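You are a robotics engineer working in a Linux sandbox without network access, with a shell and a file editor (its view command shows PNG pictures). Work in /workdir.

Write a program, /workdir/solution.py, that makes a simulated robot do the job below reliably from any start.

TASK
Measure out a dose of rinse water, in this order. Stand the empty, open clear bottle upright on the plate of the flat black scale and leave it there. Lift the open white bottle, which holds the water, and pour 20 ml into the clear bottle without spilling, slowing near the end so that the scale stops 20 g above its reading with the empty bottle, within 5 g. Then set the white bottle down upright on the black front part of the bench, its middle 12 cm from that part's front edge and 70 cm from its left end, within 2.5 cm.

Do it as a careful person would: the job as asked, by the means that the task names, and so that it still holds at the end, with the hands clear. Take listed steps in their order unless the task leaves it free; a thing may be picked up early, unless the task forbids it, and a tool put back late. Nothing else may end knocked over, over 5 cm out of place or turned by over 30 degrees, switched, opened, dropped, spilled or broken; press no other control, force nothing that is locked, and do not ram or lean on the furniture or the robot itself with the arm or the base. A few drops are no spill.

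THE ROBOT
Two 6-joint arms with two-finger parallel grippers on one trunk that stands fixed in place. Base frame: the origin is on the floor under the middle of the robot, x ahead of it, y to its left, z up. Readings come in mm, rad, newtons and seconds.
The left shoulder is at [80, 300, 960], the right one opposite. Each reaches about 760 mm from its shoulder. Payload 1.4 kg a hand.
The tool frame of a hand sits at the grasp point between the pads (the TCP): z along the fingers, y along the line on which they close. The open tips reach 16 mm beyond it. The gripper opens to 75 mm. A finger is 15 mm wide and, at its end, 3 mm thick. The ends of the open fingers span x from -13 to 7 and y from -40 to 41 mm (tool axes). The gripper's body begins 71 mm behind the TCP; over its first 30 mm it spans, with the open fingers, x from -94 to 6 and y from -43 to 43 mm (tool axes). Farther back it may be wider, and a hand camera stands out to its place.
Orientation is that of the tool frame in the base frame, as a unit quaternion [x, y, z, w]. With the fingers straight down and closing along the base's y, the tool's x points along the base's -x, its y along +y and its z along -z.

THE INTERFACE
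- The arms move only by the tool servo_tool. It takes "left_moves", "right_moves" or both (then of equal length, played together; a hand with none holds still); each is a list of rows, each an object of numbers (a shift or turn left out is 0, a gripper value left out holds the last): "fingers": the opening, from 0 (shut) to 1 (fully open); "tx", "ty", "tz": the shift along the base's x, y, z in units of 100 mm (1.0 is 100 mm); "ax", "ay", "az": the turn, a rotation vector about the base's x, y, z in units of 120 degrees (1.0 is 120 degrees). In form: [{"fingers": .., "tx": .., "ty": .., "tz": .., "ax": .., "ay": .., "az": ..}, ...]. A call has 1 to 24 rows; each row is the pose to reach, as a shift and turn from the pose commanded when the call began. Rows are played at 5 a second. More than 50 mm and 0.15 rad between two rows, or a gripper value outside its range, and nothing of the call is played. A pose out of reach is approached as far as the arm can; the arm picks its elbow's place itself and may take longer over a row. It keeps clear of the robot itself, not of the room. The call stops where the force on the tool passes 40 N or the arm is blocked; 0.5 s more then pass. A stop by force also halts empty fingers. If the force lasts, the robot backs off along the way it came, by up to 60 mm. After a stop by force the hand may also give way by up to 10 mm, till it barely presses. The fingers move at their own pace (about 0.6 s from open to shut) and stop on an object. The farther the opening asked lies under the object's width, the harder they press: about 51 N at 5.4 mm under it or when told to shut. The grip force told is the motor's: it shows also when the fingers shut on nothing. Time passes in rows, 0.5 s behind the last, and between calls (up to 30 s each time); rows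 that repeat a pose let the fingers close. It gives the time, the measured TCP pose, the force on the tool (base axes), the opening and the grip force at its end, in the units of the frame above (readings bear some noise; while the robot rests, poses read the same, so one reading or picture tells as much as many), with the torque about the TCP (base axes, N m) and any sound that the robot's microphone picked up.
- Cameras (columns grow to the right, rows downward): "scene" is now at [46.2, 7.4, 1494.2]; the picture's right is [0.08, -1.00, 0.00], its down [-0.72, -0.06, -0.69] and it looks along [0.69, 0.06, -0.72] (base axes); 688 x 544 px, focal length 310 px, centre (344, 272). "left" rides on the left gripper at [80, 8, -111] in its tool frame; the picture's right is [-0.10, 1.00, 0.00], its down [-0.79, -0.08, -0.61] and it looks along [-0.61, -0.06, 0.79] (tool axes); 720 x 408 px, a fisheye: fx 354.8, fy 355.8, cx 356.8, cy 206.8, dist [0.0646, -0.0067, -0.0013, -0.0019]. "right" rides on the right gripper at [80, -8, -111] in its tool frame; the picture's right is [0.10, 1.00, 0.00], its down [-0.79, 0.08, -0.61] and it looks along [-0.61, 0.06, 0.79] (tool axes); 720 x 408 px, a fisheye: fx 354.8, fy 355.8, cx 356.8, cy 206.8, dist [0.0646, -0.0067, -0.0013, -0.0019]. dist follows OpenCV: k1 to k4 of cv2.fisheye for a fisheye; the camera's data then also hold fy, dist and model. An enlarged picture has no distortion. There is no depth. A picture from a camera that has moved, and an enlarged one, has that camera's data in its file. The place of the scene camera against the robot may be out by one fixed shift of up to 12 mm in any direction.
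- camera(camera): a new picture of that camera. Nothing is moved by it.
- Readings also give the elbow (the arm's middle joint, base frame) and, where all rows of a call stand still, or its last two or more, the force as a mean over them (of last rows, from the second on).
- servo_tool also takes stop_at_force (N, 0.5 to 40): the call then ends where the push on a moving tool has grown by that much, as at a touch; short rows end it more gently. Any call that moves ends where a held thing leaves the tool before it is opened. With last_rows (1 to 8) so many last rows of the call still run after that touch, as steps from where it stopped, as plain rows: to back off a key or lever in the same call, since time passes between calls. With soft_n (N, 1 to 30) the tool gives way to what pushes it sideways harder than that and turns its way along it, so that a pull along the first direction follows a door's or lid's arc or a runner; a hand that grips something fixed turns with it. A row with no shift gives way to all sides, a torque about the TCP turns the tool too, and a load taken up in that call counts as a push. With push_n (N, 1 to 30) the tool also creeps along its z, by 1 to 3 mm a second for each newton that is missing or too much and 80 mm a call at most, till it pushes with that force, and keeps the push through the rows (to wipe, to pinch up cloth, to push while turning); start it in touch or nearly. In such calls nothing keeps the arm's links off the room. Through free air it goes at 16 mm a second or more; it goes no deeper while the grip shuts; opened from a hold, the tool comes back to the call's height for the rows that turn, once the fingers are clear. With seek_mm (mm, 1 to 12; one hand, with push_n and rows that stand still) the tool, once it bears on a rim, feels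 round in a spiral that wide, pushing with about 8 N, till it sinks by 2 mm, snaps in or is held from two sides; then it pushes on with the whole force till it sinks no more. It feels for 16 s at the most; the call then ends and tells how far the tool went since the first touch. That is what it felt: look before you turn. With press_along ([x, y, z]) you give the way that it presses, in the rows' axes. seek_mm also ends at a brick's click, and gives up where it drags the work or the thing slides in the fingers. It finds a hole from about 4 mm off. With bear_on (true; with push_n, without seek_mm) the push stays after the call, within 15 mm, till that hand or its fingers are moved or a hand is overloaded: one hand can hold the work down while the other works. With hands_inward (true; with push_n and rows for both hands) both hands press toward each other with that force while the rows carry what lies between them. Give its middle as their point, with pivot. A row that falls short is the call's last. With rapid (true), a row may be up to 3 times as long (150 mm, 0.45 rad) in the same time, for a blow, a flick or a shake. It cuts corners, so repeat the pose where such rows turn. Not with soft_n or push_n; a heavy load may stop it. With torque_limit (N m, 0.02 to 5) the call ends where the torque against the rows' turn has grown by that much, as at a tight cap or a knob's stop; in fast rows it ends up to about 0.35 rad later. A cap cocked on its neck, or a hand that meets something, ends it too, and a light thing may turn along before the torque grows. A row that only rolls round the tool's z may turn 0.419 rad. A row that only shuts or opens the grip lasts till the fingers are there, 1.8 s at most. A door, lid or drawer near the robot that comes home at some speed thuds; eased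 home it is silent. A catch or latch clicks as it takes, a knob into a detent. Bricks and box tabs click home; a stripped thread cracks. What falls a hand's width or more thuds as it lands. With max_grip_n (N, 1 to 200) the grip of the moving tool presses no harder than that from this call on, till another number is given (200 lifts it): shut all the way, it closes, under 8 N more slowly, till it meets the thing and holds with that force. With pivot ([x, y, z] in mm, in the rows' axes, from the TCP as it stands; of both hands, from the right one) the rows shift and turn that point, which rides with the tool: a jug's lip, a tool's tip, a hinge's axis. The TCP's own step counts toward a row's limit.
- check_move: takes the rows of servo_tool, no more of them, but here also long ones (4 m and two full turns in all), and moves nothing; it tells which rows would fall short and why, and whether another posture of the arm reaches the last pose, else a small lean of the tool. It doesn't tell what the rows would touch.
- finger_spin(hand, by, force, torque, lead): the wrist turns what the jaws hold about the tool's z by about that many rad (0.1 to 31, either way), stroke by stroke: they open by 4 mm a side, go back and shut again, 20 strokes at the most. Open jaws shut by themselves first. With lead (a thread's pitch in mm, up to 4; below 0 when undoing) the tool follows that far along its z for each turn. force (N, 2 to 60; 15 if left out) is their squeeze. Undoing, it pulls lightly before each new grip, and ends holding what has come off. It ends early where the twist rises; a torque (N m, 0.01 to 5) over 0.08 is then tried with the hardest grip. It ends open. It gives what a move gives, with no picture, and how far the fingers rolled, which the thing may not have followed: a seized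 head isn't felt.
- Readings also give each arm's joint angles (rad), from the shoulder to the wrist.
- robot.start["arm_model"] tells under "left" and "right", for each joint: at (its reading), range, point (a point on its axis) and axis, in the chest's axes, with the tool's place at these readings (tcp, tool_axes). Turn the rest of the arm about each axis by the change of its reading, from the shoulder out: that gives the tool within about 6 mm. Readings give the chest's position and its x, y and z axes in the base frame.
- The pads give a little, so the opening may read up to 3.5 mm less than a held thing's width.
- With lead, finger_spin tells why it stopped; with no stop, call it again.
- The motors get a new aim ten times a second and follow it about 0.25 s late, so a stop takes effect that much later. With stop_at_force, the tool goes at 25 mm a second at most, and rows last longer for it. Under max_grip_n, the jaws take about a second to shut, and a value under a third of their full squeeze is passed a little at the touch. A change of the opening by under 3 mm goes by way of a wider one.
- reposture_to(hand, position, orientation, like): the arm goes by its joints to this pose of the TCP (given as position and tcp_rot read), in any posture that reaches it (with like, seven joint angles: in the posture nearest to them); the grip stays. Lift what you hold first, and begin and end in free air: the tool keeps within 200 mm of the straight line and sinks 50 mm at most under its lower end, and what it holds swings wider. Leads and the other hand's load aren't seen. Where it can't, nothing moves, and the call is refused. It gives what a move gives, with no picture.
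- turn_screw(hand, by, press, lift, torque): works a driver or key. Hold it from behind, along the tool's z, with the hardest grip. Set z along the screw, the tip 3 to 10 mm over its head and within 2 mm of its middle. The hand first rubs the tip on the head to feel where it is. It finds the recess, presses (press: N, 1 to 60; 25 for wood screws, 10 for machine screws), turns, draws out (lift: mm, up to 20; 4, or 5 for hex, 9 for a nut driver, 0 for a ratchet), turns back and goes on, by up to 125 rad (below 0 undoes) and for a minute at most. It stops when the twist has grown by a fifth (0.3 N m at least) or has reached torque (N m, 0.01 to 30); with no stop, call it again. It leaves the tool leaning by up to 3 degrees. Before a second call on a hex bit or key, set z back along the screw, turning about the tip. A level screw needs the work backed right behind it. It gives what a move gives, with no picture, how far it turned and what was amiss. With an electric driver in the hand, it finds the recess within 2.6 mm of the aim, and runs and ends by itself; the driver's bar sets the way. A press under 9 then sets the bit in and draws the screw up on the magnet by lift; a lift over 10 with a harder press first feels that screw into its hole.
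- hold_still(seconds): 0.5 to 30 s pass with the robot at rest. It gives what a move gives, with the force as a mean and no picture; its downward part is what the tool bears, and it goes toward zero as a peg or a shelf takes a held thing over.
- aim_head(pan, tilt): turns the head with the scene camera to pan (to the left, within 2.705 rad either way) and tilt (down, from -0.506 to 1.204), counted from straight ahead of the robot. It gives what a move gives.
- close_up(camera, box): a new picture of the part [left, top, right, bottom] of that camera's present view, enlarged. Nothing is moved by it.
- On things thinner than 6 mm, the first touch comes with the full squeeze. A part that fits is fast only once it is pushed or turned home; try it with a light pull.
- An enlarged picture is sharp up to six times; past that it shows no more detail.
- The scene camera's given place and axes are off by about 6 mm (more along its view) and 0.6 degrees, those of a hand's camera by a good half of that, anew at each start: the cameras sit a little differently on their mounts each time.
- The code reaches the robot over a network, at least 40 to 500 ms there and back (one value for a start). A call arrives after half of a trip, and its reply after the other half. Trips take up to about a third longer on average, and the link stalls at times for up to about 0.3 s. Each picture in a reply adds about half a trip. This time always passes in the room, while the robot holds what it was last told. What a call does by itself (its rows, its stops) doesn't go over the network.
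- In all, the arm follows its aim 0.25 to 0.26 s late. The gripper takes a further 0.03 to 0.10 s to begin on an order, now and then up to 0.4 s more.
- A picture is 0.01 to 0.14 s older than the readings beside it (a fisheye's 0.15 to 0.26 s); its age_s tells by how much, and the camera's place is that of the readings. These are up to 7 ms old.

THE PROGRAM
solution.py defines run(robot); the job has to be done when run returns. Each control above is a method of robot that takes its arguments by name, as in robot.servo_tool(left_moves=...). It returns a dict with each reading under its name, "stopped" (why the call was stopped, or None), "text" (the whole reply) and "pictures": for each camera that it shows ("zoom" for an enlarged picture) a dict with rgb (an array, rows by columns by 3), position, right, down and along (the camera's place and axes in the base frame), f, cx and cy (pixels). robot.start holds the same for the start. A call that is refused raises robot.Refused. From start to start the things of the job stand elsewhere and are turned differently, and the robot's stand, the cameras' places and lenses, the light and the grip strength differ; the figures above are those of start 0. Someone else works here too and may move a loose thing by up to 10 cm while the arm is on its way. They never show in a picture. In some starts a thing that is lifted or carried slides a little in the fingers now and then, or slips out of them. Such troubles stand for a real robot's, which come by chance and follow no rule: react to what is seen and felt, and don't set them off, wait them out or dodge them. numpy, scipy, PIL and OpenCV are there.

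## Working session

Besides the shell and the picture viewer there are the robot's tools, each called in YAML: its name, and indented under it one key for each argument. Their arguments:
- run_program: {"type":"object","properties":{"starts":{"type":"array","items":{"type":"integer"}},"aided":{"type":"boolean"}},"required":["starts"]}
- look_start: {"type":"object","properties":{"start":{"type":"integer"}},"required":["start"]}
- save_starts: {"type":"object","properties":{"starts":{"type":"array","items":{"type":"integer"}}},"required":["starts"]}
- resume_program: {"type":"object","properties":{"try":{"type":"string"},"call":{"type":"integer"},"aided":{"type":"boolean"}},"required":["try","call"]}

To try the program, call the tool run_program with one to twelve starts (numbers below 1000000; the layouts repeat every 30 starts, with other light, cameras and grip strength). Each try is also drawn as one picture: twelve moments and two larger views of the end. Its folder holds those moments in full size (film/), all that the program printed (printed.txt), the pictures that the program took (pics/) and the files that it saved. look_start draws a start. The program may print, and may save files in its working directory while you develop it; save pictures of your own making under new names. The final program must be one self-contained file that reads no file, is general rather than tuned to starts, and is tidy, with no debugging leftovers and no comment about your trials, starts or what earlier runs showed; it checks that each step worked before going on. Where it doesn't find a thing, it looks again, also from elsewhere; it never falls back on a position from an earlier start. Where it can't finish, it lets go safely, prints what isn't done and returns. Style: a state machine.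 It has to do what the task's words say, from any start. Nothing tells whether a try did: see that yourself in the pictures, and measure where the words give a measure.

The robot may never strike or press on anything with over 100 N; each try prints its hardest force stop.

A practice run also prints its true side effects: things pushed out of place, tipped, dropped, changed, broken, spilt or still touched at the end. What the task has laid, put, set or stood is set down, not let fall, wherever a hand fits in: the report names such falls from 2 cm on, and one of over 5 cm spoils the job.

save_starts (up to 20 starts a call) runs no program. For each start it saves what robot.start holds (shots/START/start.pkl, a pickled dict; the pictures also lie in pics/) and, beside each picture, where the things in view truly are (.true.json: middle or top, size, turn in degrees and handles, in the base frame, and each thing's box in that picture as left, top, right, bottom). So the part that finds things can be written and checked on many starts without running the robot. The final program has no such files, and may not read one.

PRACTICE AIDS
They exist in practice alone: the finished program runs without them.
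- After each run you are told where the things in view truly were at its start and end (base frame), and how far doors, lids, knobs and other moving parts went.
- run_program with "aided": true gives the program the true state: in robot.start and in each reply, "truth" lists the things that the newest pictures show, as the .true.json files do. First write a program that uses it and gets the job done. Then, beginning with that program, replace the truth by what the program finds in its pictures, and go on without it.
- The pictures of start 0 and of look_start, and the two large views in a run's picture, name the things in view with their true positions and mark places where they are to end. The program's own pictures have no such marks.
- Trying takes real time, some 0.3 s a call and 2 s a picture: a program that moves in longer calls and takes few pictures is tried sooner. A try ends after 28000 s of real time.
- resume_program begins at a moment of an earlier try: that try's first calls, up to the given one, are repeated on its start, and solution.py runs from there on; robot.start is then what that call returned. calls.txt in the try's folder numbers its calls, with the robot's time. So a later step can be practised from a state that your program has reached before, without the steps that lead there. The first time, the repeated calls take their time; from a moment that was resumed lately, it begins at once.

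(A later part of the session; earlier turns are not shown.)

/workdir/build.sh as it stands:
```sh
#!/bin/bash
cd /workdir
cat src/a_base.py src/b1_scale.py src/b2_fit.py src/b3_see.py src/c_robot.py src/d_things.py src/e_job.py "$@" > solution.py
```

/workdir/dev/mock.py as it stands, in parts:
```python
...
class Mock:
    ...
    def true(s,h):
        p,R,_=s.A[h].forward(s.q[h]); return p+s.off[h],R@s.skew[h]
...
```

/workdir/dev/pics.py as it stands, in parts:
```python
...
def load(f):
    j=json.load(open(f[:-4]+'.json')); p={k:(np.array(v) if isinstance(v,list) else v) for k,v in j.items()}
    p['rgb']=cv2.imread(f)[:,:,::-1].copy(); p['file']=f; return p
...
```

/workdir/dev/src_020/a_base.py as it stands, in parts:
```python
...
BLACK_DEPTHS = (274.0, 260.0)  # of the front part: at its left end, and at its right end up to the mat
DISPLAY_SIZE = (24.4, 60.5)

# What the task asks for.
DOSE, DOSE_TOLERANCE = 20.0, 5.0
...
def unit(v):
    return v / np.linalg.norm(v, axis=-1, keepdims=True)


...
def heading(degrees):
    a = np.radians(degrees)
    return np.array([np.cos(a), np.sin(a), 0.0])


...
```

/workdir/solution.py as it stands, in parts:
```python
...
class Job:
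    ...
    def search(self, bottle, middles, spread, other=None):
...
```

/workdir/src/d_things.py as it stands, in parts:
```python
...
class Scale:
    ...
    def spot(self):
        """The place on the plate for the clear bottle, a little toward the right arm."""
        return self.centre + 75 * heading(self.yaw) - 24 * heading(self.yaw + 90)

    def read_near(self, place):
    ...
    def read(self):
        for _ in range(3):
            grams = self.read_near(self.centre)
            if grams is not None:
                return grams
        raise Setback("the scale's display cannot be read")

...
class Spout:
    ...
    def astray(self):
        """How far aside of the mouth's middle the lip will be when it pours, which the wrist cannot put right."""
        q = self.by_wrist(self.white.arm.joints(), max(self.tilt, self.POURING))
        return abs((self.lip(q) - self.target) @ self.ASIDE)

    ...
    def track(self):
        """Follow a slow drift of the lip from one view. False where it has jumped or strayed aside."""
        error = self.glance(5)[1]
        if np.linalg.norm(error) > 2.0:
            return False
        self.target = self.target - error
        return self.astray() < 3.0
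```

```bash
cd /workdir && for s in 25 8 19 15 28 6; do echo "== $s"; grep -vE "^ *[0-9.]+ # *[0-9]+  " runs/021_start$s/printed.txt | cut -c1-130 | tr '\n' ';' | sed 's/ \+/ /g'; echo; grep -E "correct|picked" runs/021_start$s/printed.txt | cut -c1-170; done
```

```text
== 25
 0.0 # 0 SURVEY [0 s]; 18.0 # 12 FETCH_CLEAR [29 s]; 46.1 # 26 PLACE_CLEAR [70 s]; 67.1 # 42 TARE [107 s]; 74.7 # 50 FETCH_WHITE [120 s]; 99.1 # 66 BRING [160 s]; 115.7 # 78 AIM [207 s]; 147.2 # 98 POUR [374 s]; 220.5 #145 WEIGH [775 s];the pour was cut short; 227.8 #152 AIM [811 s]; 239.8 #162 POUR [881 s]; 305.0 #210 WEIGH [1292 s]; 319.0 #219 PLACE_WHITE [1362 s]; 336.9 #232 SURVEY [1400 s];Poured 20 g; the white bottle stands 8 mm from its goal.; 364.9 #250 END [1437 s];
  46.1 # 26   picked clear bottle 64.4 16.0
  99.1 # 66   picked white bottle 66.1 40.9
 130.9 # 87   correct [-0.2 -3.8 -0.4] slid 2.7 lip [-6.6  0.3 20.4] astray 4.0 tilt 68.0 read 67.1 true 66 lip [-6.1  4.3 22.5]
 147.2 # 98   correct [-1.6 -0.4  0.1] slid 2.7 lip [-5.2  4.7 20.1] astray 0.2 tilt 68.0 read 67.6 true 67 lip [-5.3  8.8 21.2]
 239.8 #162   correct [ 3.2 -0.2 -1.3] slid 2.7 lip [-3.   5.1 18.2] astray 1.0 tilt 68.0 read 67.6 true 67 lip [-3.1  9.2 20.2]
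== 8
 0.0 # 0 SURVEY [0 s]; 16.3 # 11 FETCH_CLEAR [28 s]; 40.4 # 25 PLACE_CLEAR [67 s]; 59.0 # 40 TARE [100 s]; 65.2 # 48 FETCH_WHITE [110 s]; 86.2 # 64 BRING [148 s]; 100.7 # 76 AIM [191 s]; 113.4 # 85 POUR [265 s]; 129.9 # 93 WEIGH [352 s];the pour was cut short; 135.2 #100 AIM [377 s]; 144.9 #109 POUR [443 s]; 164.3 #120 WEIGH [547 s];the pour was cut short; 169.7 #127 AIM [574 s]; 181.6 #138 POUR [648 s]; 262.5 #203 WEIGH [1136 s]; 274.7 #212 PLACE_WHITE [1179 s]; 292.5 #227 SURVEY [1205 s];Poured 20 g; the white bottle stands 2 mm from its goal.; 316.6 #245 END [1238 s];
  40.4 # 25   picked clear bottle 64.5 16.0
  86.2 # 64   picked white bottle 66.7 42.5
 113.4 # 85   correct [-0.3 -0.9 -0.2] slid 0.0 lip [-5.3  4.  22.2] astray 1.7 tilt 68.0 read 67.6 true 67 lip [-5.4  2.3 25.2]
 144.9 #109   correct [ 0.2 -0.3 -0.2] slid 0.0 lip [-4.3  5.  17. ] astray 1.4 tilt 68.0 read 67.6 true 67 lip [-3.8  3.5 19.2]
 181.6 #138   correct [ 0.4 -0.7 -0.1] slid 0.0 lip [-3.8  3.8 18.8] astray 0.5 tilt 68.0 read 67.8 true 67 lip [-4.6  3.  21.2]
== 19
 0.0 # 0 SURVEY [0 s]; 18.4 # 12 FETCH_CLEAR [31 s]; 47.8 # 26 PLACE_CLEAR [74 s]; 69.5 # 42 TARE [109 s]; 77.4 # 50 FETCH_WHITE [122 s]; 100.6 # 64 BRING [160 s]; 117.2 # 76 AIM [205 s]; 131.0 # 84 POUR [242 s]; 166.8 #104 WEIGH [417 s];the pour was cut short; 174.0 #111 AIM [445 s]; 184.0 #119 POUR [506 s]; 281.7 #184 WEIGH [1095 s]; 296.0 #193 PLACE_WHITE [1138 s]; 314.1 #206 SURVEY [1165 s];Poured 20 g; the white bottle stands 1 mm from its goal.; 342.4 #224 END [1203 s];
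  47.8 # 26   picked clear bottle 65.0 19.7
 100.6 # 64   picked white bottle 66.9 41.1
 131.0 # 84   correct [ 1.  -0.8 -0.9] slid 0.0 lip [-3.6  4.9 19. ] astray 0.5 tilt 68.0 read 67.7 true 67 lip [-3.7  5.9 20.2]
 184.0 #119   correct [ 2.2  0.8 -0.1] slid 0.0 lip [-3.8  8.7 26.1] astray 0.1 tilt 68.0 read 68.0 true 67 lip [-3.8 10.6 28.2]
== 15
 0.0 # 0 SURVEY [0 s]; 16.8 # 12 FETCH_CLEAR [30 s]; 41.4 # 26 PLACE_CLEAR [65 s]; 58.8 # 42 TARE [93 s]; 64.9 # 50 FETCH_WHITE [104 s]; 83.7 # 64 BRING [139 s]; 98.0 # 76 AIM [183 s]; 110.6 # 85 POUR [248 s]; 161.5 #123 WEIGH [560 s];the pour was cut short; 167.2 #130 AIM [602 s]; 189.3 #148 POUR [763 s]; 231.7 #183 WEIGH [1025 s];the pour was cut short; 237.4 #190 AIM [1054 s]; 246.8 #199 POUR [1110 s]; 306.6 #255 WEIGH [1503 s]; 317.9 #263 PLACE_WHITE [1539 s]; 334.5 #277 SURVEY [1564 s];Poured 21 g; the white bottle stands 1 mm from its goal.; 358.4 #295 END [1598 s];
  41.4 # 26   picked clear bottle 65.2 19.9
  83.7 # 64   picked white bottle 67.0 45.9
 110.6 # 85   correct [ 2.9  0.6 -0.9] slid 0.0 lip [-4.   6.1 21.9] astray 0.2 tilt 68.0 read 67.6 true 67 lip [-4.3  6.1 24.2]
 176.8 #139   correct [0.2 0.5 0.1] slid 0.0 lip [-5.9  7.4 20. ] astray 2.2 tilt 68.0 read 67.8 true 67 lip [-6.9  7.9 22.2]
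 189.3 #148   correct [ 0.7  0.1 -1.1] slid 0.0 lip [-5.7  4.8 19.8] astray 0.5 tilt 68.0 read 67.8 true 67 lip [-7.3  5.3 22.2]
 246.8 #199   correct [-3.2  0.4  0.1] slid 0.0 lip [-7.8  6.7 19.6] astray 1.5 tilt 68.0 read 67.7 true 67 lip [-7.7  7.4 22.2]
== 28
 0.0 # 0 SURVEY [0 s]; 16.4 # 12 FETCH_CLEAR [28 s]; 40.8 # 28 PLACE_CLEAR [66 s]; 58.4 # 44 TARE [97 s]; 64.2 # 52 FETCH_WHITE [108 s]; 83.4 # 68 BRING [145 s]; 97.2 # 80 AIM [190 s]; 109.0 # 89 POUR [227 s]; 142.8 #115 WEIGH [418 s];the pour was cut short; 147.8 #122 AIM [442 s]; 169.4 #141 POUR [577 s]; 181.2 #146 WEIGH [637 s];the pour was cut short; 185.9 #153 AIM [660 s]; 195.3 #162 POUR [715 s]; 257.5 #212 WEIGH [1017 s];the pour was cut short; 262.9 #219 AIM [1044 s]; 272.4 #228 POUR [1093 s]; 298.5 #245 WEIGH [1224 s];the pour was cut short; 303.8 #252 AIM [1260 s]; 313.0 #261 POUR [1359 s]; 369.8 #311 WEIGH [1756 s]; 381.6 #320 PLACE_WHITE [1793 s]; 395.1 #332 SURVEY [1811 s];Poured 19 g; the white bottle stands 2 mm from its goal.; 417.8 #350 END [1842 s];
  40.8 # 28   picked clear bottle 65.5 16.3
  83.4 # 68   picked white bottle 67.8 43.6
 109.0 # 89   correct [ 1.5 -0.8 -1.2] slid 0.0 lip [-3.   5.8 20. ] astray 0.7 tilt 68.0 read 67.8 true 67 lip [-2.9  8.6 21.2]
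 158.7 #133   correct [ 2.9  0.7 -1.7] slid 0.0 lip [-4.1  7.5 18.2] astray 2.0 tilt 68.0 read 67.7 true 66 lip [-4.4 10.3 20.5]
 169.4 #141   correct [-0.   0.1  0.2] slid 0.0 lip [-6.1  6.6 21.6] astray 0.6 tilt 68.0 read 67.7 true 66 lip [-5.3  9.8 24.5]
 195.3 #162   correct [-1.7  0.  -0.2] slid 0.0 lip [-8.4  5.9 16. ] astray 1.4 tilt 68.0 read 67.7 true 66 lip [-8.3  9.1 18.5]
 272.4 #228   correct [-0.5  0.3 -2.8] slid 0.0 lip [-6.6  8.5 22.8] astray 0.8 tilt 68.0 read 67.6 true 66 lip [-6.5 11.4 25.5]
 313.0 #261   correct [-0.6  0.5 -0.1] slid 0.0 lip [-4.6  7.2 19.2] astray 1.1 tilt 68.0 read 67.5 true 66 lip [-3.6 10.7 21.5]
== 6
 0.0 # 0 SURVEY [0 s]; 18.2 # 12 FETCH_CLEAR [31 s]; 49.1 # 28 PLACE_CLEAR [76 s]; 70.7 # 44 TARE [112 s]; 78.5 # 52 FETCH_WHITE [124 s]; 101.9 # 68 BRING [164 s]; 118.5 # 80 AIM [212 s]; 132.4 # 88 POUR [266 s]; 209.0 #141 WEIGH [842 s]; 223.0 #150 PLACE_WHITE [889 s]; 241.8 #164 SURVEY [917 s];Poured 23 g; the white bottle stands 4 mm from its goal.; 268.6 #182 END [955 s];
  49.1 # 28   picked clear bottle 65.0 16.0
 101.9 # 68   picked white bottle 67.4 44.2
 132.4 # 88   correct [ 0.  -0.2  0.3] slid 0.0 lip [-4.9  6.  21.3] astray 0.3 tilt 68.0 read 67.7 true 68 lip [-4.2  5.  22.9]
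```

View /workdir/runs/021_start28/film.png

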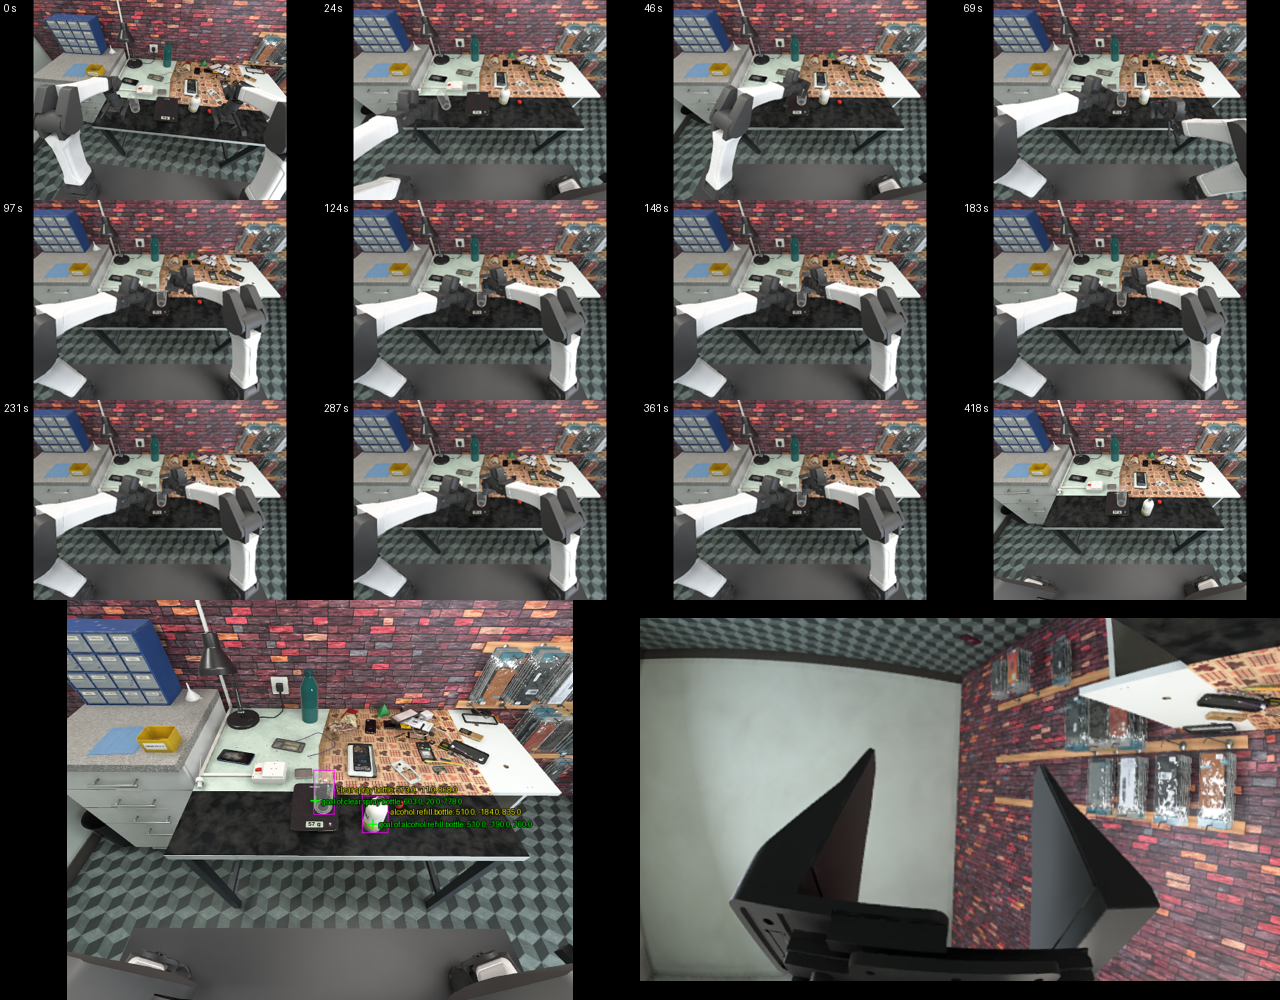

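```bash
cd /workdir && for s in 25 8 19 15 28; do echo "== $s"; grep -B6 "WEIGH" runs/021_start$s/printed.txt | head -n -8 | grep -E "creep|glance|grams|--" | cut -c1-150; done
```

```text
== 25
 212.3 #140   creep 78.76 read 78.92 lip [ 0.9 -2.9  7.7] astray 3.0 daim [ 0  0  0  0  0 -7] dq [  0  -1   1   1   1 -10]
 212.3 #141   glance [0.59, 0.89] err [0.  0.1 0.1] tilt 78.8 read 78.9 true 78 lip [1.6 1.1 8.8]
 212.3 #142   grams 40 tilt 78.8 read 78.9 true 78 lip [1.6 1.1 8.8]
 216.8 #143   creep 79.27 read 79.47 lip [ 1.  -3.   7.5] astray 3.0 daim [ 0  0  0  0  0 -7] dq [  0   0   0   0   1 -11]
 216.8 #144   glance [0.66, 0.91] err [ 0.  -0.   0.2] tilt 79.3 read 79.5 true 78 lip [1.6 0.8 9.8]
 220.5 #145   creep 74.27 read 74.19 lip [ 1.5 -1.6 10.4] astray 3.0 daim [  0   0   0   1   0 116] dq [  0   0  -1   1   0 107]
== 8
 122.8 # 88   creep 74.00 read 74.30 lip [ 0.4 -1.9 10. ] astray 3.1 daim [  0   0   0  31 -14 -50] dq [  0  -1   0  31 -12 -55]
 122.8 # 89   glance [0.61, 1.18] err [0.1 0.4 0.2] tilt 74.0 read 74.3 true 74 lip [ 1.6 -3.5 12.1]
 122.8 # 90   grams 38 tilt 74.0 read 74.3 true 74 lip [ 1.6 -3.5 12.1]
 126.6 # 91   creep 74.65 read 74.74 lip [ 1.5 -2.3  7.9] astray 2.5 daim [ 0  0  0  0  0 -9] dq [  1   0   0   9   0 -10]
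 126.6 # 92   glance [0.6, 1.15] err [ 0.  -0.1  0.7] tilt 74.7 read 74.7 true 74 lip [ 1.6 -3.7 11.1]
 129.9 # 93   creep 69.65 read 69.17 lip [-3.7  0.8 18.3] astray 3.9 daim [  0   0   0 -28  44 134] dq [ -1  -3   1 -23  28 126]
--
 157.7 #115   creep 74.47 read 74.70 lip [-0.1  3.7  9.2] astray 3.0 daim [ 0  0  0  0  0 -7] dq [  0   1   0   0  -2 -12]
 157.7 #116   glance [0.64, 1.13] err [-0.  -0.   0.1] tilt 74.5 read 74.7 true 74 lip [ 0.3  2.5 11.1]
 157.7 #117   grams 38 tilt 74.5 read 74.7 true 74 lip [ 0.3  2.5 11.1]
 161.3 #118   creep 75.05 read 74.71 lip [-0.6  3.6  9.2] astray 3.0 daim [ 0  0  0  0  0 -9] dq [-1  0  1 -2  0  0]
 161.3 #119   glance [0.64, 1.13] err [ 0.   0.2 -0.2] tilt 75.0 read 74.7 true 74 lip [ 0.3  2.5 11.1]
 164.3 #120   creep 70.05 read 70.19 lip [-2.7  6.5 15.4] astray 3.7 daim [  0   0   0 -24  27 114] dq [  0   1   3 -27  16  96]
== 19
 158.5 # 99   creep 75.62 read 75.79 lip [ 0.6 -1.7  9.3] astray 2.7 daim [ 0  0  0 11  0 -8] dq [  1   0  -1   8  -1 -12]
 158.5 #100   glance [0.61, 1.12] err [-0.  -0.2  0.2] tilt 75.6 read 75.8 true 74 lip [ 1.3 -0.1 12.1]
 158.5 #101   grams 38 tilt 75.6 read 75.8 true 74 lip [ 1.3 -0.1 12.1]
 163.1 #102   creep 76.14 read 76.22 lip [ 0.9 -2.4  9. ] astray 3.2 daim [ 0  0  0  0  0 -9] dq [ 0 -1  1  2  0 -9]
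 163.1 #103   glance [0.6, 1.08] err [-0.  -0.1  0.1] tilt 76.1 read 76.2 true 75 lip [ 1.5 -0.4 10.8]
 166.8 #104   creep 71.14 read 70.84 lip [-2.7  0.4 15.1] astray 3.4 daim [  0   0   0 -24  31 128] dq [  0   0   0 -12  21 121]
== 15
 154.8 #118   creep 78.07 read 78.01 lip [ 0.2 -3.   7.8] astray 3.1 daim [  0   0   0   0   0 -10] dq [-2  0 -1  5 -5 -9]
 154.8 #119   glance [0.63, 0.96] err [ 0.   0.2 -0.1] tilt 78.1 read 78.0 true 77 lip [-0.4 -2.4 10.2]
 154.8 #120   grams 38 tilt 78.1 read 78.0 true 77 lip [-0.4 -2.4 10.2]
 158.2 #121   creep 78.36 read 78.34 lip [ 1.2 -2.8  7.4] astray 2.8 daim [ 0  0  0  0  0 -8] dq [ 2  0  1  0  0 -7]
 158.2 #122   glance [0.63, 0.92] err [-0.1 -0.3  0.1] tilt 78.4 read 78.3 true 78 lip [-0.3 -2.8  8.8]
 161.5 #123   creep 73.36 read 73.48 lip [-0.7 -2.4  9.4] astray 3.3 daim [  0   0   0   1  16 118] dq [ -1   0   0   5  11 103]
--
 223.8 #177   glance [0.63, 0.92] err [-0.  -0.1 -0.1] tilt 78.5 read 78.5 true 78 lip [-0.9 -2.9  7.8]
 223.8 #178   grams 42 tilt 78.5 read 78.5 true 78 lip [-0.9 -2.9  7.8]
 227.0 #180   grams 42 tilt 78.5 read 78.5 true 78 lip [-1.5 -2.1  7.8]
 228.2 #181   creep 78.85 read 78.95 lip [ 1.1 -3.6  6.6] astray 3.2 daim [ 0  0  0  0  0 -7] dq [ 0  0  0  0  0 -9]
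 228.2 #182   glance [0.63, 0.92] err [0.  0.1 0. ] tilt 78.8 read 78.9 true 78 lip [-1.5 -2.4  8.8]
 231.7 #183   creep 73.85 read 73.96 lip [ 0.7 -2.3  9.5] astray 3.2 daim [  0   0   0   1   0 113] dq [ -1   0   1  -2  -1 100]
== 28
 137.1 #110   creep 76.22 read 76.23 lip [ 1.4 -1.7  9.2] astray 2.7 daim [ 0  0  0  0  0 -8] dq [ 0  0  0  0  0 -7]
 137.1 #111   glance [0.55, 1.0] err [-0.1 -0.3  0. ] tilt 76.2 read 76.2 true 75 lip [2.5 1.3 9.8]
 137.1 #112   grams 38 tilt 76.2 read 76.2 true 75 lip [2.5 1.3 9.8]
 139.8 #113   creep 76.58 read 76.55 lip [ 1.3 -2.2  8.7] astray 2.9 daim [ 0  0  0  0  0 -7] dq [ 0  0  0  0  0 -7]
 139.8 #114   glance [0.55, 1.02] err [ 0.  -0.   0.3] tilt 76.6 read 76.5 true 75 lip [ 2.5  1.1 10.8]
 142.8 #115   creep 71.58 read 71.59 lip [-1.2  0.6 14. ] astray 2.9 daim [  0   0   0 -18  26 130] dq [  2  -1   1 -11  26 117]
--
 174.1 #142   creep 72.00 read 71.77 lip [-3.6  3.1 16.4] astray 1.9 daim [   0    0    0   30  -21 -106] dq [  -4   -1   -7   33  -29 -100]
 174.1 #143   glance [0.61, 1.28] err [-0.  -0.5  0.6] tilt 72.0 read 71.8 true 70 lip [-3.6  5.7 19.3]
 178.1 #144   creep 74.58 read 74.84 lip [ 0.9 -1.7 10.1] astray 3.2 daim [  0   0   0  32 -27 -77] dq [  0  -1   0  28 -25 -82]
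 178.1 #145   glance [0.6, 1.1] err [ 0.  -0.2  0.7] tilt 74.6 read 74.8 true 73 lip [ 0.9  2.2 12.4]
 181.2 #146   creep 69.58 read 69.44 lip [-4.3  2.  18.2] astray 4.0 daim [  0   0   0 -31  40 140] dq [  0   0  -1 -18  30 131]
--
 250.9 #207   creep 79.69 read 79.68 lip [1.  2.6 6.6] astray 3.1 daim [ 0  0  0  0  0 -7] dq [ 0  0  0  0  0 -7]
 250.9 #208   glance [0.64, 0.9] err [-0.  -0.1 -0. ] tilt 79.7 read 79.7 true 78 lip [2.  6.8 7.8]
 250.9 #209   grams 38 tilt 79.7 read 79.7 true 78 lip [2.  6.8 7.8]
 254.1 #210   creep 80.03 read 80.03 lip [1.  2.2 6.1] astray 3.0 daim [ 0  0  0  0  0 -7] dq [ 0  0  1 -1  0 -7]
 254.1 #211   glance [0.65, 0.89] err [0. 0. 0.] tilt 80.0 read 80.0 true 78 lip [2.  6.6 7.8]
 257.5 #212   creep 75.03 read 75.27 lip [1.4 3.5 8.8] astray 2.9 daim [  0   0   0   1   0 111] dq [ 0  0  0  1  0 96]
--
 292.1 #240   creep 78.98 read 79.20 lip [ 1.3 -2.2  8.6] astray 2.8 daim [ 0  0  0  0  0 -7] dq [  1  -1   0  -3   2 -10]
 292.1 #241   glance [0.63, 0.95] err [-0.  -0.  -0.1] tilt 79.0 read 79.2 true 77 lip [ 2.5  1.9 10.2]
 292.1 #242   grams 38 tilt 79.0 read 79.2 true 77 lip [ 2.5  1.9 10.2]
 295.5 #243   creep 79.55 read 79.50 lip [ 1.5 -2.8  7.9] astray 3.0 daim [ 0  0  0  0  0 -9] dq [ 0 -1  0  3  0 -7]
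 295.5 #244   glance [0.64, 0.92] err [-0.  -0.1 -0. ] tilt 79.5 read 79.5 true 77 lip [ 2.5  1.7 10.2]
 298.5 #245   creep 74.55 read 74.70 lip [ 0.5 -0.9 10.5] astray 2.6 daim [  0   0   0   1  19 120] dq [  1   1  -1   0  14 108]
```

```bash
cd /workdir && sed -n '/#162/,/#211/p' runs/021_start28/printed.txt | cut -c1-150 | grep -E "creep|glance|grams" | head -70; grep -n "def spot" -A3 dev/src_020/d_things.py
```

```text
 195.3 #162   glance [0.65, 1.4] err [-0.1 -0.3 -0.4] tilt 68.0 read 67.7 true 66 lip [-8.3  9.1 18.5]
 200.5 #163   creep 72.00 read 72.12 lip [-2.6  5.  11.7] astray 2.7 daim [   0    0    0   -2  -46 -110] dq [   1    4    0   -3  -35 -107]
 200.5 #164   glance [0.63, 1.24] err [ 0.  -0.2  0.5] tilt 72.0 read 72.1 true 71 lip [-2.1  8.  14. ]
 204.6 #165   creep 74.58 read 74.52 lip [ 1.8  4.  10.8] astray 2.4 daim [  0   0   0  -1 -21 -61] dq [  1   0   0   0 -24 -61]
 204.6 #166   glance [0.64, 1.12] err [-0.1 -0.3  0.1] tilt 74.6 read 74.5 true 73 lip [ 1.   7.6 12.4]
 204.6 #167   grams 38 tilt 74.6 read 74.5 true 73 lip [ 1.   7.6 12.4]
 208.0 #168   creep 74.87 read 74.77 lip [ 1.4  3.7 10.6] astray 2.1 daim [ 0  0  0  0  0 -7] dq [-1  0  0  0  0 -5]
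 208.0 #169   glance [0.64, 1.09] err [0.  0.  0.1] tilt 74.9 read 74.8 true 73 lip [ 1.8  8.1 12.4]
 208.0 #170   grams 38 tilt 74.9 read 74.8 true 73 lip [ 1.8  8.1 12.4]
 211.2 #171   creep 75.12 read 75.05 lip [ 1.3  3.4 10.4] astray 2.0 daim [ 0  0  0  0  0 -7] dq [-1  0  1  0 -2 -7]
 211.2 #172   glance [0.65, 1.05] err [ 0.   0.2 -0. ] tilt 75.1 read 75.1 true 73 lip [ 1.8  7.7 12.4]
 211.2 #173   grams 38 tilt 75.1 read 75.1 true 73 lip [ 1.8  7.7 12.4]
 214.5 #174   creep 75.40 read 75.65 lip [1.3 3.6 9.5] astray 2.6 daim [ 0  0  0  0  0 -7] dq [  1   1   0   0   2 -11]
 214.5 #175   glance [0.66, 1.01] err [-0.  -0.2  0.4] tilt 75.4 read 75.7 true 74 lip [ 2.   7.5 11.1]
 214.5 #176   grams 38 tilt 75.4 read 75.7 true 74 lip [ 2.   7.5 11.1]
 218.4 #177   creep 76.00 read 75.85 lip [1.2 3.4 9.9] astray 2.2 daim [ 0  0  0  0  0 -9] dq [-1  0  0  0 -2 -5]
 218.4 #178   glance [0.67, 0.99] err [-0.1 -0.1 -0.4] tilt 76.0 read 75.9 true 74 lip [ 2.   7.2 11.1]
 218.4 #179   grams 38 tilt 76.0 read 75.9 true 74 lip [ 2.   7.2 11.1]
 221.3 #180   creep 76.20 read 76.19 lip [1.3 3.1 9.1] astray 2.3 daim [ 0  0  0  0  0 -7] dq [ 0  0  0  0  0 -7]
 221.3 #181   glance [0.67, 1.01] err [0. 0. 0.] tilt 76.2 read 76.2 true 74 lip [ 2.   7.  11.1]
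 221.3 #182   grams 38 tilt 76.2 read 76.2 true 74 lip [ 2.   7.  11.1]
 224.2 #183   creep 76.54 read 76.64 lip [1.3 3.1 8.7] astray 2.6 daim [ 0  0  0  0  0 -7] dq [ 1  1  0  0  2 -8]
 224.2 #184   glance [0.66, 1.01] err [-0.  -0.1  0.1] tilt 76.5 read 76.6 true 75 lip [ 2.1  6.8 10.8]
 224.2 #185   grams 38 tilt 76.5 read 76.6 true 75 lip [2.1 6.8 9.8]
 227.5 #186   creep 76.99 read 76.94 lip [0.9 2.8 8.7] astray 2.3 daim [ 0  0  0  0  0 -7] dq [-1  0  0  0 -2 -7]
 227.5 #187   glance [0.66, 1.0] err [ 0.   0.2 -0.2] tilt 77.0 read 76.9 true 75 lip [ 1.5  7.3 10.8]
 227.5 #188   grams 38 tilt 77.0 read 76.9 true 75 lip [ 1.5  7.3 10.8]
 230.9 #189   creep 77.29 read 77.23 lip [0.6 2.9 8.4] astray 2.4 daim [ 0  0  0  0  0 -7] dq [-1  0  0  0  0 -6]
 230.9 #190   glance [0.67, 1.0] err [ 0.   0.2 -0.2] tilt 77.3 read 77.2 true 75 lip [ 1.5  7.1 10.8]
 230.9 #191   grams 38 tilt 77.3 read 77.2 true 75 lip [ 1.5  7.1 10.8]
 233.7 #192   creep 77.58 read 77.48 lip [0.9 3.1 7.7] astray 3.0 daim [ 0  0  0  0  0 -7] dq [ 1  1  0  0  0 -5]
 233.7 #193   glance [0.66, 1.0] err [-0.  -0.2  0.3] tilt 77.6 read 77.5 true 76 lip [1.6 7.  9.5]
 233.7 #194   grams 38 tilt 77.6 read 77.5 true 76 lip [1.6 7.  9.5]
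 237.0 #195   creep 77.83 read 78.21 lip [1.4 2.6 7.5] astray 2.7 daim [ 0  0  0  0  0 -7] dq [  1   0   1   0   2 -14]
 237.0 #196   glance [0.67, 0.97] err [-0.  -0.1 -0.1] tilt 77.8 read 78.2 true 76 lip [1.6 6.5 9.5]
 237.0 #197   grams 38 tilt 77.8 read 78.2 true 76 lip [1.6 6.5 9.5]
 240.5 #198   creep 78.56 read 78.50 lip [0.8 2.3 6.8] astray 2.7 daim [  0   0   0   0   0 -10] dq [-1  1  0  0 -1 -7]
 240.5 #199   glance [0.67, 0.95] err [0.1 0.3 0.3] tilt 78.6 read 78.5 true 77 lip [1.7 6.3 8.2]
 240.5 #200   grams 38 tilt 78.6 read 78.5 true 77 lip [1.7 6.3 8.2]
 244.7 #201   creep 78.85 read 79.06 lip [0.9 2.8 7.3] astray 2.9 daim [ 0  0  0  0  0 -7] dq [  0   0   2  -7   0 -10]
 244.7 #202   glance [0.66, 0.94] err [0.  0.  0.1] tilt 78.8 read 79.1 true 77 lip [1.1 6.6 9.2]
 244.7 #203   grams 38 tilt 78.8 read 79.1 true 77 lip [1.1 6.6 9.2]
 248.1 #204   creep 79.41 read 79.34 lip [0.8 2.6 7. ] astray 2.9 daim [ 0  0  0  0  0 -8] dq [ 0  0  1  0  0 -6]
 248.1 #205   glance [0.64, 0.93] err [ 0.   0.1 -0. ] tilt 79.4 read 79.3 true 77 lip [1.1 6.5 9.2]
 248.1 #206   grams 38 tilt 79.4 read 79.3 true 78 lip [1.2 6.5 7.8]
 250.9 #207   creep 79.69 read 79.68 lip [1.  2.6 6.6] astray 3.1 daim [ 0  0  0  0  0 -7] dq [ 0  0  0  0  0 -7]
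 250.9 #208   glance [0.64, 0.9] err [-0.  -0.1 -0. ] tilt 79.7 read 79.7 true 78 lip [2.  6.8 7.8]
 250.9 #209   grams 38 tilt 79.7 read 79.7 true 78 lip [2.  6.8 7.8]
 254.1 #210   creep 80.03 read 80.03 lip [1.  2.2 6.1] astray 3.0 daim [ 0  0  0  0  0 -7] dq [ 0  0  1 -1  0 -7]
 254.1 #211   glance [0.65, 0.89] err [0. 0. 0.] tilt 80.0 read 80.0 true 78 lip [2.  6.6 7.8]
16:    def spot(self):
17-        """The place on the plate for the clear bottle."""
18-        return self.centre + 80 * heading(self.yaw) - 15 * heading(self.yaw + 90)
19-
```

```bash
cd /workdir && cp -r src dev/src_021 && python - <<'E'
import json,glob,numpy as np
R=[]
for s in range(30):
    f=glob.glob(f'shots/{s}/pics/*scene*.true.json')
    if not f: continue
    T=json.load(open(f[0])); T=T if isinstance(T,list) else T.get('things',T)
    for t in T:
        if t['name']=='parcel scale pan':
            p=np.array(t['top']); R.append((round(np.hypot(p[0]-80,p[1]+300)),s,p[:2].tolist()))
print(sorted(R))
E
cat dev/mock.py | head -80
```

```text
[(533, 6, [518.0, 3.0]), (557, 1, [518.0, 44.0]), (570, 16, [552.0, 20.0]), (572, 3, [584.0, -30.0]), (572, 5, [568.0, -2.0]), (572, 20, [554.0, 20.0]), (580, 11, [564.0, 20.0]), (590, 10, [518.0, 96.0]), (598, 26, [568.0, 46.0]), (600, 13, [568.0, 49.0]), (613, 28, [603.0, 20.0]), (616, 27, [618.0, -1.0]), (617, 15, [608.0, 20.0]), (625, 21, [617.0, 20.0]), (627, 24, [586.0, 70.0]), (631, 12, [568.0, 100.0]), (635, 17, [629.0, 20.0]), (635, 23, [629.0, 20.0]), (641, 9, [618.0, 49.0]), (644, 19, [618.0, 54.0]), (648, 14, [644.0, 20.0]), (655, 2, [621.0, 70.0]), (655, 18, [620.0, 70.0]), (659, 7, [625.0, 70.0]), (660, 4, [626.0, 70.0]), (662, 22, [659.0, 20.0]), (666, 0, [618.0, 93.0]), (676, 29, [646.0, 70.0]), (696, 8, [669.0, 70.0]), (696, 25, [669.0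, 70.0])]
"""logic and reach test: frictionless arms with a random skew, vision replaced by truth seen through the believed cameras"""
import sys,pickle,json,numpy as np,os,io,contextlib
sys.path.insert(0,'/workdir/dev')
from scipy.spatial.transform import Rotation as Rot
np.set_printoptions(precision=1,suppress=True,linewidth=200)
UP=np.array([0,0,1.])
class Mock:
    class Refused(Exception): pass
    def __init__(s,n,G,seed,move=0):
        s.G=G; s.rng=rng=np.random.default_rng(seed*100+n); s.start=pickle.load(open(f'/workdir/shots/{n}/start.pkl','rb'))
        T={t['name']:t for t in json.load(open(f'/workdir/shots/{n}/pics/000_scene.true.json'))['things']}
        s.B={h:[np.array([*T[k]['centre'][:2],760.]),UP.copy()] for h,k in(('left','clear spray bottle'),('right','alcohol refill bottle'))}
        s.disp=np.array(T['parcel scale pan']['top'])-[98,0,0]; s.goal=np.array(T['repair bench']['top'])+[-330,-100,0]
        s.L=G['Link'](s); s.A=s.L.arms; s.q={h:a.joints() for h,a in s.A.items()}; s.w={'left':75,'right':75}; s.held={}
        s.skew={h:Rot.from_rotvec(np.radians(rng.uniform(2,6))*G['unit'](rng.normal(size=3))).as_matrix() for h in s.q}
        s.off={h:rng.normal(0,5,3) for h in s.q}; s.shift=rng.normal(0,4,3); s.clock=0; s.water=0; s.cmd=dict(s.q); s.notes=[]; s.lip=[]; s.gap=1e9; s.pics=0; s.move=move; s.moved=set(); s.miss=0
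        inv=G['Arm'].inverse; fol=G['Arm'].follow
        def follow(a,poses,weight=None):
            q=a.joints()
            for p in poses: q,m=inv(a,*p,q); s.miss=max(s.miss,m); (m>4) and s.notes.append(f'miss {a.side} {m:.0f} at {p[0]}')
            return fol(a,poses,None)
        G['Arm'].follow=follow; G['Arm'].FRICTION=np.zeros(6); G['Arm'].FRICTION_PER_REACH=np.zeros(6)
        def fit(sh,pic,foot,up,fr,*o_):
            o,ax=s.cam; b=s.B['left' if sh is G['CLEAR_BOTTLE'] else 'right']; F,U=b
            if sh is G['WHITE_MOUTH']: F=F+150*U
            M=pic.axes.T@ax; F=pic.origin+M@(F-o); U=M@U; s.clock+=.8
            if s.last=='scene': F=pic.on_level(pic.project(F),foot[2]); U=UP
            if not pic.contains(pic.project(F+sh.height*.9*U)): s.notes.append(f'out of view {s.last} {sh.height}')
            lim=2.4*np.linalg.norm(np.array(fr)[:,:3]+np.cross(np.array(fr)[:,3:],foot-pic.origin),axis=1).max()+6
            if np.linalg.norm(F-foot)>lim*1.3: return foot,up,.1
            return F,U,.9
        G['Shape'].fit=fit; G['find_fingers']=lambda *a:np.zeros(3); G['find_goal']=lambda p:s.goal+s.shift*[1,1,0]
        G['find_displays']=lambda *a:[(s.disp+s.shift*[1,1,0],0.)]; G['read_display']=lambda *a:int(round((38+s.water+rng.normal(0,.5))*('left' not in s.held and s.B['left'][0][2]>770)))
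    def true(s,h):
        p,R,_=s.A[h].forward(s.q[h]); return p+s.off[h],R@s.skew[h]
    def tick(s,dt):
        s.clock+=dt; F,U=s.B['right']; t=np.degrees(np.arccos(min(1,U[2]))); ex=12*(t-78.5)-s.water
        if ex>0:
            s.water+=ex*(1-np.exp(-dt/5.5)); d=s.G['unit'](-UP+U*U[2]); s.lip.append(F+150*U+11*d-s.B['left'][0]-179.8*UP)
    def rep(s,**k):
        r=dict(stopped=None,clock=s.clock,pictures={},**k); s.tick(.3)
        for h in s.q:
            q=s.q[h]; r.update({h+'_position':s.A[h].forward(q)[0],h+'_joint angles':list(np.insert(q,2,0)),h+'_gripper_width':s.w[h],h+'_grasp_force':0})
        return r
    def level(s,f): return 778 if abs(f[0]-s.disp[0]-98)<90 and abs(f[1]-s.disp[1])<85 else 760
    def servo_tool(s,left_moves=None,right_moves=None,**k):
        h,rows=('left',left_moves) if left_moves else ('right',right_moves); A=s.A[h]; assert 1<=len(rows)<=24
        p,R,_=A.forward(s.cmd[h]); a,Am=p,R
        if 'right' in s.held and s.B['right'][1][2]<.8 and s.rng.random()<float(os.environ.get('SLIDE',0)):
            ang=s.rng.uniform(2,7); M=Rot.from_rotvec([0,-np.radians(ang),0]).as_matrix(); f,u=s.held['right']; c=f+90*u
            s.held['right']=(c+M@(f-c),M@u); P,Q=s.true('right'); s.B['right']=[P+Q@s.held['right'][0],Q@M@u]; s.notes.append(f'slide {ang:.0f}@{np.degrees(np.arccos(s.B["right"][1][2])):.0f}')
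        for r in rows:
            b=p+100*np.array([r.get(x,0) for x in('tx','ty','tz')]); Bm=Rot.from_rotvec(np.radians(120)*np.array([r.get(x,0) for x in('ax','ay','az')])).as_matrix()@R
            assert np.linalg.norm(b-a)<50 and Rot.from_matrix(Bm@Am.T).magnitude()<.15
            a,Am=b,Bm; s.q[h]=s.cmd[h]=A.inverse(a,Am,s.cmd[h])[0]; P,Q=s.true(h)
            if h in s.held:
                f,u=s.held[h]; F=P+Q@f; sink=s.level(F)-F[2]
                if sink>0 and (Q@u)[2]>.9: s.q[h]=A.inverse(a+sink*UP,Am,s.cmd[h])[0]; P,Q=s.true(h)
                s.B[h]=[P+Q@f,Q@u]
            elif s.move and h not in s.moved and np.linalg.norm((P-s.B[h][0])[:2])<s.move:
                s.moved.add(h); s.B[h][0]=s.B[h][0]+100*s.G['heading'](s.rng.uniform(-20,200)*(1 if h=='left' else -1)); s.notes.append(f'moved {h} to {s.B[h][0]}')
            for g,(F,U) in s.B.items():
                if g in s.held and g==h: continue
                for pt in ([0,39,16],[0,-39,16],[80,0,-111],[-94,0,-71],[0,0,-71]):
                    v=P+Q@pt-F; z=v@U; rad=np.linalg.norm(v-z*U); S=s.G['CLEAR_BOTTLE' if g=='left' else 'WHITE_BOTTLE']
                    if z<S.height+5: s.gap=min(s.gap,rad-np.interp(z,S.profile[:,1],S.profile[:,0]))
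            s.tick(.2)
        s.tick(.5); f=rows[-1].get('fingers'); P,Q=s.true(h)
        if f==0:
            F,U=s.B[h]; v=Q.T@(F+(110 if h=='left' else 76)*U-P); s.notes.append(f'grip {h} {v}') if np.linalg.norm(v-[0,0,4*(h=='right')])>3 else 0
            s.w[h]=66 if np.linalg.norm(v)<20 else 0
            if s.w[h]: s.held[h]=(Q.T@(F-P),Q.T@U)
        elif f==1:
            s.w[h]=75
            if s.held.pop(h,None): F=s.B[h][0]; s.B[h]=[np.array([*F[:2],s.level(F)]),UP]; (F[2]-s.level(F)>2) and s.notes.append(f'drop {F[2]-s.level(F):.0f}')
        return s.rep()
    def hold_still(s,seconds): s.tick(seconds); return s.rep()
    def aim_head(s,**k): return s.rep()
    def view(s,c):
        d=dict(s.start['pictures'][c]); s.last=c; s.pics+=1
```

```bash
cd /workdir && python - <<'E'
import re
p='src/d_things.py'; s=open(p).read()
s=s.replace('''        """The place on the plate for the clear bottle, a little toward the right arm."""
        return self.centre + 75 * heading(self.yaw) - 24 * heading(self.yaw + 90)
''','''        """The place for the clear bottle: the plate's middle, or a little nearer where that is far for the right arm."""
        middle = self.centre + PLATE_BEHIND_DISPLAY * heading(self.yaw)
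        reach = (middle - self.link.arms["right"].base) * [1, 1, 0]
        return middle - np.clip(np.linalg.norm(reach) - 595, 0, 35) * unit(reach)
''')
s=s.replace("return self.astray() < 3.0","return self.astray() < 4.5")
open(p,'w').write(s)
p='src/a_base.py'; s=open(p).read()
s=s.replace("DISPLAY_SIZE = (24.4, 60.5)\n","DISPLAY_SIZE = (24.4, 60.5)\nPLATE_BEHIND_DISPLAY = 105.0\n")
open(p,'w').write(s)
p='dev/mock.py'; s=open(p).read()
s=s.replace("-[98,0,0]","-[105,0,0]").replace("s.disp[0]-98","s.disp[0]-105")
open(p,'w').write(s)
E
./build.sh && sed -n 80,140p dev/mock.py && (time python dev/mock.py 1 0 2>&1 | cut -c1-220 | tail -40)
```

```text
        d=dict(s.start['pictures'][c]); s.last=c; s.pics+=1
        if c=='scene': s.cam=(np.array(d['position'])-s.shift,s.L.lenses[c].axes); return d
        o,m=s.L.mounts[c]; p,R,_=s.A[c].forward(s.q[c]); P,Q=s.true(c); s.cam=(P+Q@o,m@Q.T); ax=m@R.T
        d.update(position=p+R@o,right=ax[0],down=ax[1],along=ax[2]); return d
    def camera(s,camera): r=s.rep(); r['pictures']={camera:s.view(camera)}; return r
    def close_up(s,camera,box):
        H,W=s.start['pictures'][camera]['rgb'].shape[:2]; assert 0<=box[0]<box[2]<=W and 0<=box[1]<box[3]<=H,box
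        r=s.rep(); r['pictures']={'zoom':s.view(camera)}; return r
if __name__=='__main__':
    seed,move=int(sys.argv[1]),int(sys.argv[2]); src=open('/workdir/solution.py').read().split('# ---- dev')[0]
    for k,v in os.environ.items():
        if k.startswith('SUB'): src=src.replace(*v.split('=>'))
    for n in list(map(int,sys.argv[3:])) or range(30):
        G={'__name__':'x'}; exec(src,G); m=Mock(n,G,seed,move); out=io.StringIO()
        with contextlib.redirect_stdout(out): G['run'](m)
        lip=np.array(m.lip or [[0,0,0]]); notes=[x for x in m.notes if not x.startswith('miss')]+sorted([x for x in m.notes if x.startswith('miss')],key=lambda x:-float(x.split()[2]))[:1]
        print(n,f'{m.clock:.0f}s {m.pics}p water {m.water:.1f} goal {np.linalg.norm(m.B["right"][0]-m.goal):.0f} gap {m.gap:.1f} lip',lip.mean(0),'%.1f'%np.linalg.norm(lip[:,:2],axis=1).max(),'; '.join(notes),'|',' / '.join(out.getvalue().splitlines()[:-1] if 'Poured' in out.getvalue() else out.getvalue().splitlines())[:300])
0 262s 98p water 20.5 goal 2 gap 3.4 lip [-2.  -0.8  7. ] 2.3  | 
1 252s 92p water 18.6 goal 0 gap 4.5 lip [0.7 1.3 7. ] 1.7  | 
2 262s 95p water 20.3 goal 2 gap 3.7 lip [-0.8  0.2  7. ] 1.0  | 
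3 263s 96p water 21.0 goal 0 gap 3.5 lip [1.4 0.9 7. ] 2.0  | 
4 258s 93p water 19.3 goal 6 gap 4.7 lip [-1.4 -1.2  7. ] 2.1  | 
5 262s 97p water 19.7 goal 4 gap 3.9 lip [-1.2 -0.4  7. ] 1.4  | 
6 254s 92p water 18.9 goal 1 gap 3.9 lip [-0.7 -0.8  7. ] 1.3  | 
7 259s 96p water 19.7 goal 2 gap 3.8 lip [-0.4  0.5  7. ] 0.7  | 
8 253s 91p water 18.3 goal 5 gap 4.5 lip [0.7 0.9 7.1] 1.4  | 
9 259s 95p water 19.6 goal 3 gap 3.6 lip [-0.2  0.2  7. ] 0.5  | 
10 255s 94p water 20.2 goal 3 gap 4.5 lip [-0.6  0.1  7. ] 0.7  | 
11 260s 95p water 20.0 goal 3 gap 3.5 lip [0.8 1.6 7. ] 2.1  | 
12 256s 93p water 19.8 goal 4 gap 4.2 lip [-1.2 -0.8  7. ] 1.6  | 
13 256s 92p water 18.4 goal 6 gap 3.9 lip [0.3 0.8 7. ] 1.1  | 
14 256s 93p water 18.9 goal 3 gap 4.0 lip [-1.8 -1.1  7.1] 2.3  | 
15 260s 95p water 19.4 goal 0 gap 4.2 lip [0.5 0.4 7. ] 1.0  | 
16 257s 94p water 20.1 goal 2 gap 4.2 lip [0.5 0.6 6.9] 1.2  | 
17 270s 99p water 19.4 goal 1 gap 4.4 lip [-0.8 -0.7  7. ] 1.2  | 
18 262s 96p water 21.2 goal 0 gap 4.7 lip [1.1 1.4 7. ] 2.1  | 
19 257s 92p water 18.5 goal 0 gap 4.6 lip [-1.8 -1.5  7. ] 2.6  | 
20 258s 95p water 20.5 goal 0 gap 4.7 lip [-0.8 -0.1  7. ] 0.9  | 
21 270s 99p water 18.3 goal 8 gap 4.4 lip [0.1 0.8 7. ] 1.1  | 
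22 257s 93p water 19.0 goal 5 gap 3.6 lip [-0.9 -1.4  7.1] 1.9  | 
23 257s 94p water 20.6 goal 5 gap 4.1 lip [-0.2  0.3  7. ] 0.6  | 
24 269s 98p water 20.1 goal 2 gap 3.6 lip [-0.  1.  7.] 1.2  | 
25 271s 99p water 19.1 goal 1 gap 4.2 lip [0.3 0.3 7. ] 0.7  | 
26 255s 91p water 18.4 goal 5 gap 4.6 lip [-0.5 -0.4  7. ] 0.9  | 
27 257s 94p water 19.8 goal 4 gap 4.5 lip [0.7 0.8 7. ] 1.4  | 
28 338s 140p water 20.0 goal 4 gap 4.6 lip [0.3 0.8 6.9] 1.4  | the pour was cut short
29 258s 93p water 18.6 goal 1 gap 3.8 lip [1.4 0.6 7. ] 1.8  | 
real	0m42.067s
user	0m41.838s
sys	0m0.215s
```

```bash
cd /workdir && python -m pyflakes solution.py 2>&1 | head; awk 'length>125{print FILENAME": "FNR": "length}' solution.py; wc -l solution.py; python - <<'E'
import re,ast
s=open('/workdir/solution.py').read()
t=ast.parse(s)
names=set()
for n in ast.walk(t):
    if isinstance(n,(ast.FunctionDef,ast.ClassDef)): names.add(n.name)
    if isinstance(n,ast.Name) and isinstance(n.ctx,ast.Store): names.add(n.id)
    if isinstance(n,ast.Attribute) and isinstance(n.ctx,ast.Store): names.add(n.attr)
print([n for n in names if len(re.findall(r'\b'+n+r'\b',s,flags=re.I))<2])
print([l for l in s.splitlines() if re.search(r'\b(open\(|truth|start \d|trial|debug|run \d)',l)])
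E
grep -n "#" solution.py | cut -c1-150
```

```text
python3.13: No module named pyflakes
solution.py: 176: 128
solution.py: 357: 126
solution.py: 948: 127
solution.py: 1041: 137
solution.py: 1110: 137
solution.py: 1111: 137
1313 solution.py
[]
[]
16:# Sizes of the things of the job, in mm.
20:BLACK_DEPTHS = (274.0, 260.0)  # of the front part: at its left end, and at its right end up to the mat
24:# What the task asks for.
38:# ---------------------------------------------------------------- geometry
126:# ---------------------------------------------------------------- the scale
169:FIGURES = [  # the strokes of 0 to 9, in mm from a figure's middle
206:# ---------------------------------------------------------------- fitting outlines
207:#
208:# An outline is an array of marks. Each mark is a point on an edge and the direction across
209:# that edge toward its brighter side. A freedom is a way in which the outline may lie off its
210:# expected place: a shift and a turn about the camera, each as large as is usual.
348:# ---------------------------------------------------------------- seeing the things
356:# An open finger's outline as the hand's camera sees it, and the gripper's body, in tool axes.
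406:# ---------------------------------------------------------------- the robot
470:    STIFFNESS = np.array([80.0, 70.0, 75.0, 10.0, 10.0, 10.0]) * 1000  # N mm per rad
471:    FRICTION = np.array([0.0035, 0.004, 0.0055, 0.0075, 0.0045, 0.0045])  # rad, with no torque on the joint
472:    FRICTION_PER_REACH = np.array([0.0, 0.016, 0.004, 0.0, 0.0, 0.0]) / 1000  # rad per mm
474:    READY = np.array([0.0, 0.3, 1.9, 0.0, 1.57, 0.0])  # the posture that all poses are reached from
488:        self.skew = np.eye(3)  # how the hand is truly turned against its readings, in its own axes
489:        self.slip = np.zeros(3)  # how its camera truly lies against the given place, in the same axes
658:# ---------------------------------------------------------------- the things of the job
708:    LOOKS = ((160, 55, 10), (110, 25, 5), (62, 0, 0))  # mm short of the grip, mm higher, degrees steeper
714:        self.foot = None  # where it stands, or stood last, by the head's camera
715:        self.offset = np.zeros(3)  # from there to where it stands by its arm's readings
718:        self.slid = 0.0  # degrees that it has turned in the fingers
728:        needed = self.shape.sure * np.interp(spread, (25, 85), (0.8, 1))  # a narrow search meets fewer chance matches
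890:    AXIS = 38  # the azimuth that the bottle is tilted about
893:    VIEWS = (-35, -57)  # the azimuths that the left hand looks along
894:    POISED, POURING = 68.0, 78.0  # the tilts at which the wrist takes over, and near which the water comes
895:    # The lip's way: for each tilt, how many mm it is past the mouth's middle, aside of it and over it.
896:    # A trickle clings to the neck and falls behind the lip while a stream shoots ahead, so the way ends low.
903:        self.target = None  # the clear bottle's mouth by the right arm's readings
1080:# ---------------------------------------------------------------- the job
1102:    LOADED = 15  # grams from which something stands on the plate
1103:    DRY_TILT, LAST_TILT = 74.0, 92.0  # degrees at which no water runs yet, and beyond which none is tried for
1105:    FLOW_SECONDS = 5.0  # at a fixed tilt the flow dies down within about this time
1174:        # The two outlines are much alike, so the bottle that is found first is hidden from the other's search.
1277:            if at_cut > self.poured + 5:  # the bottles have touched
```

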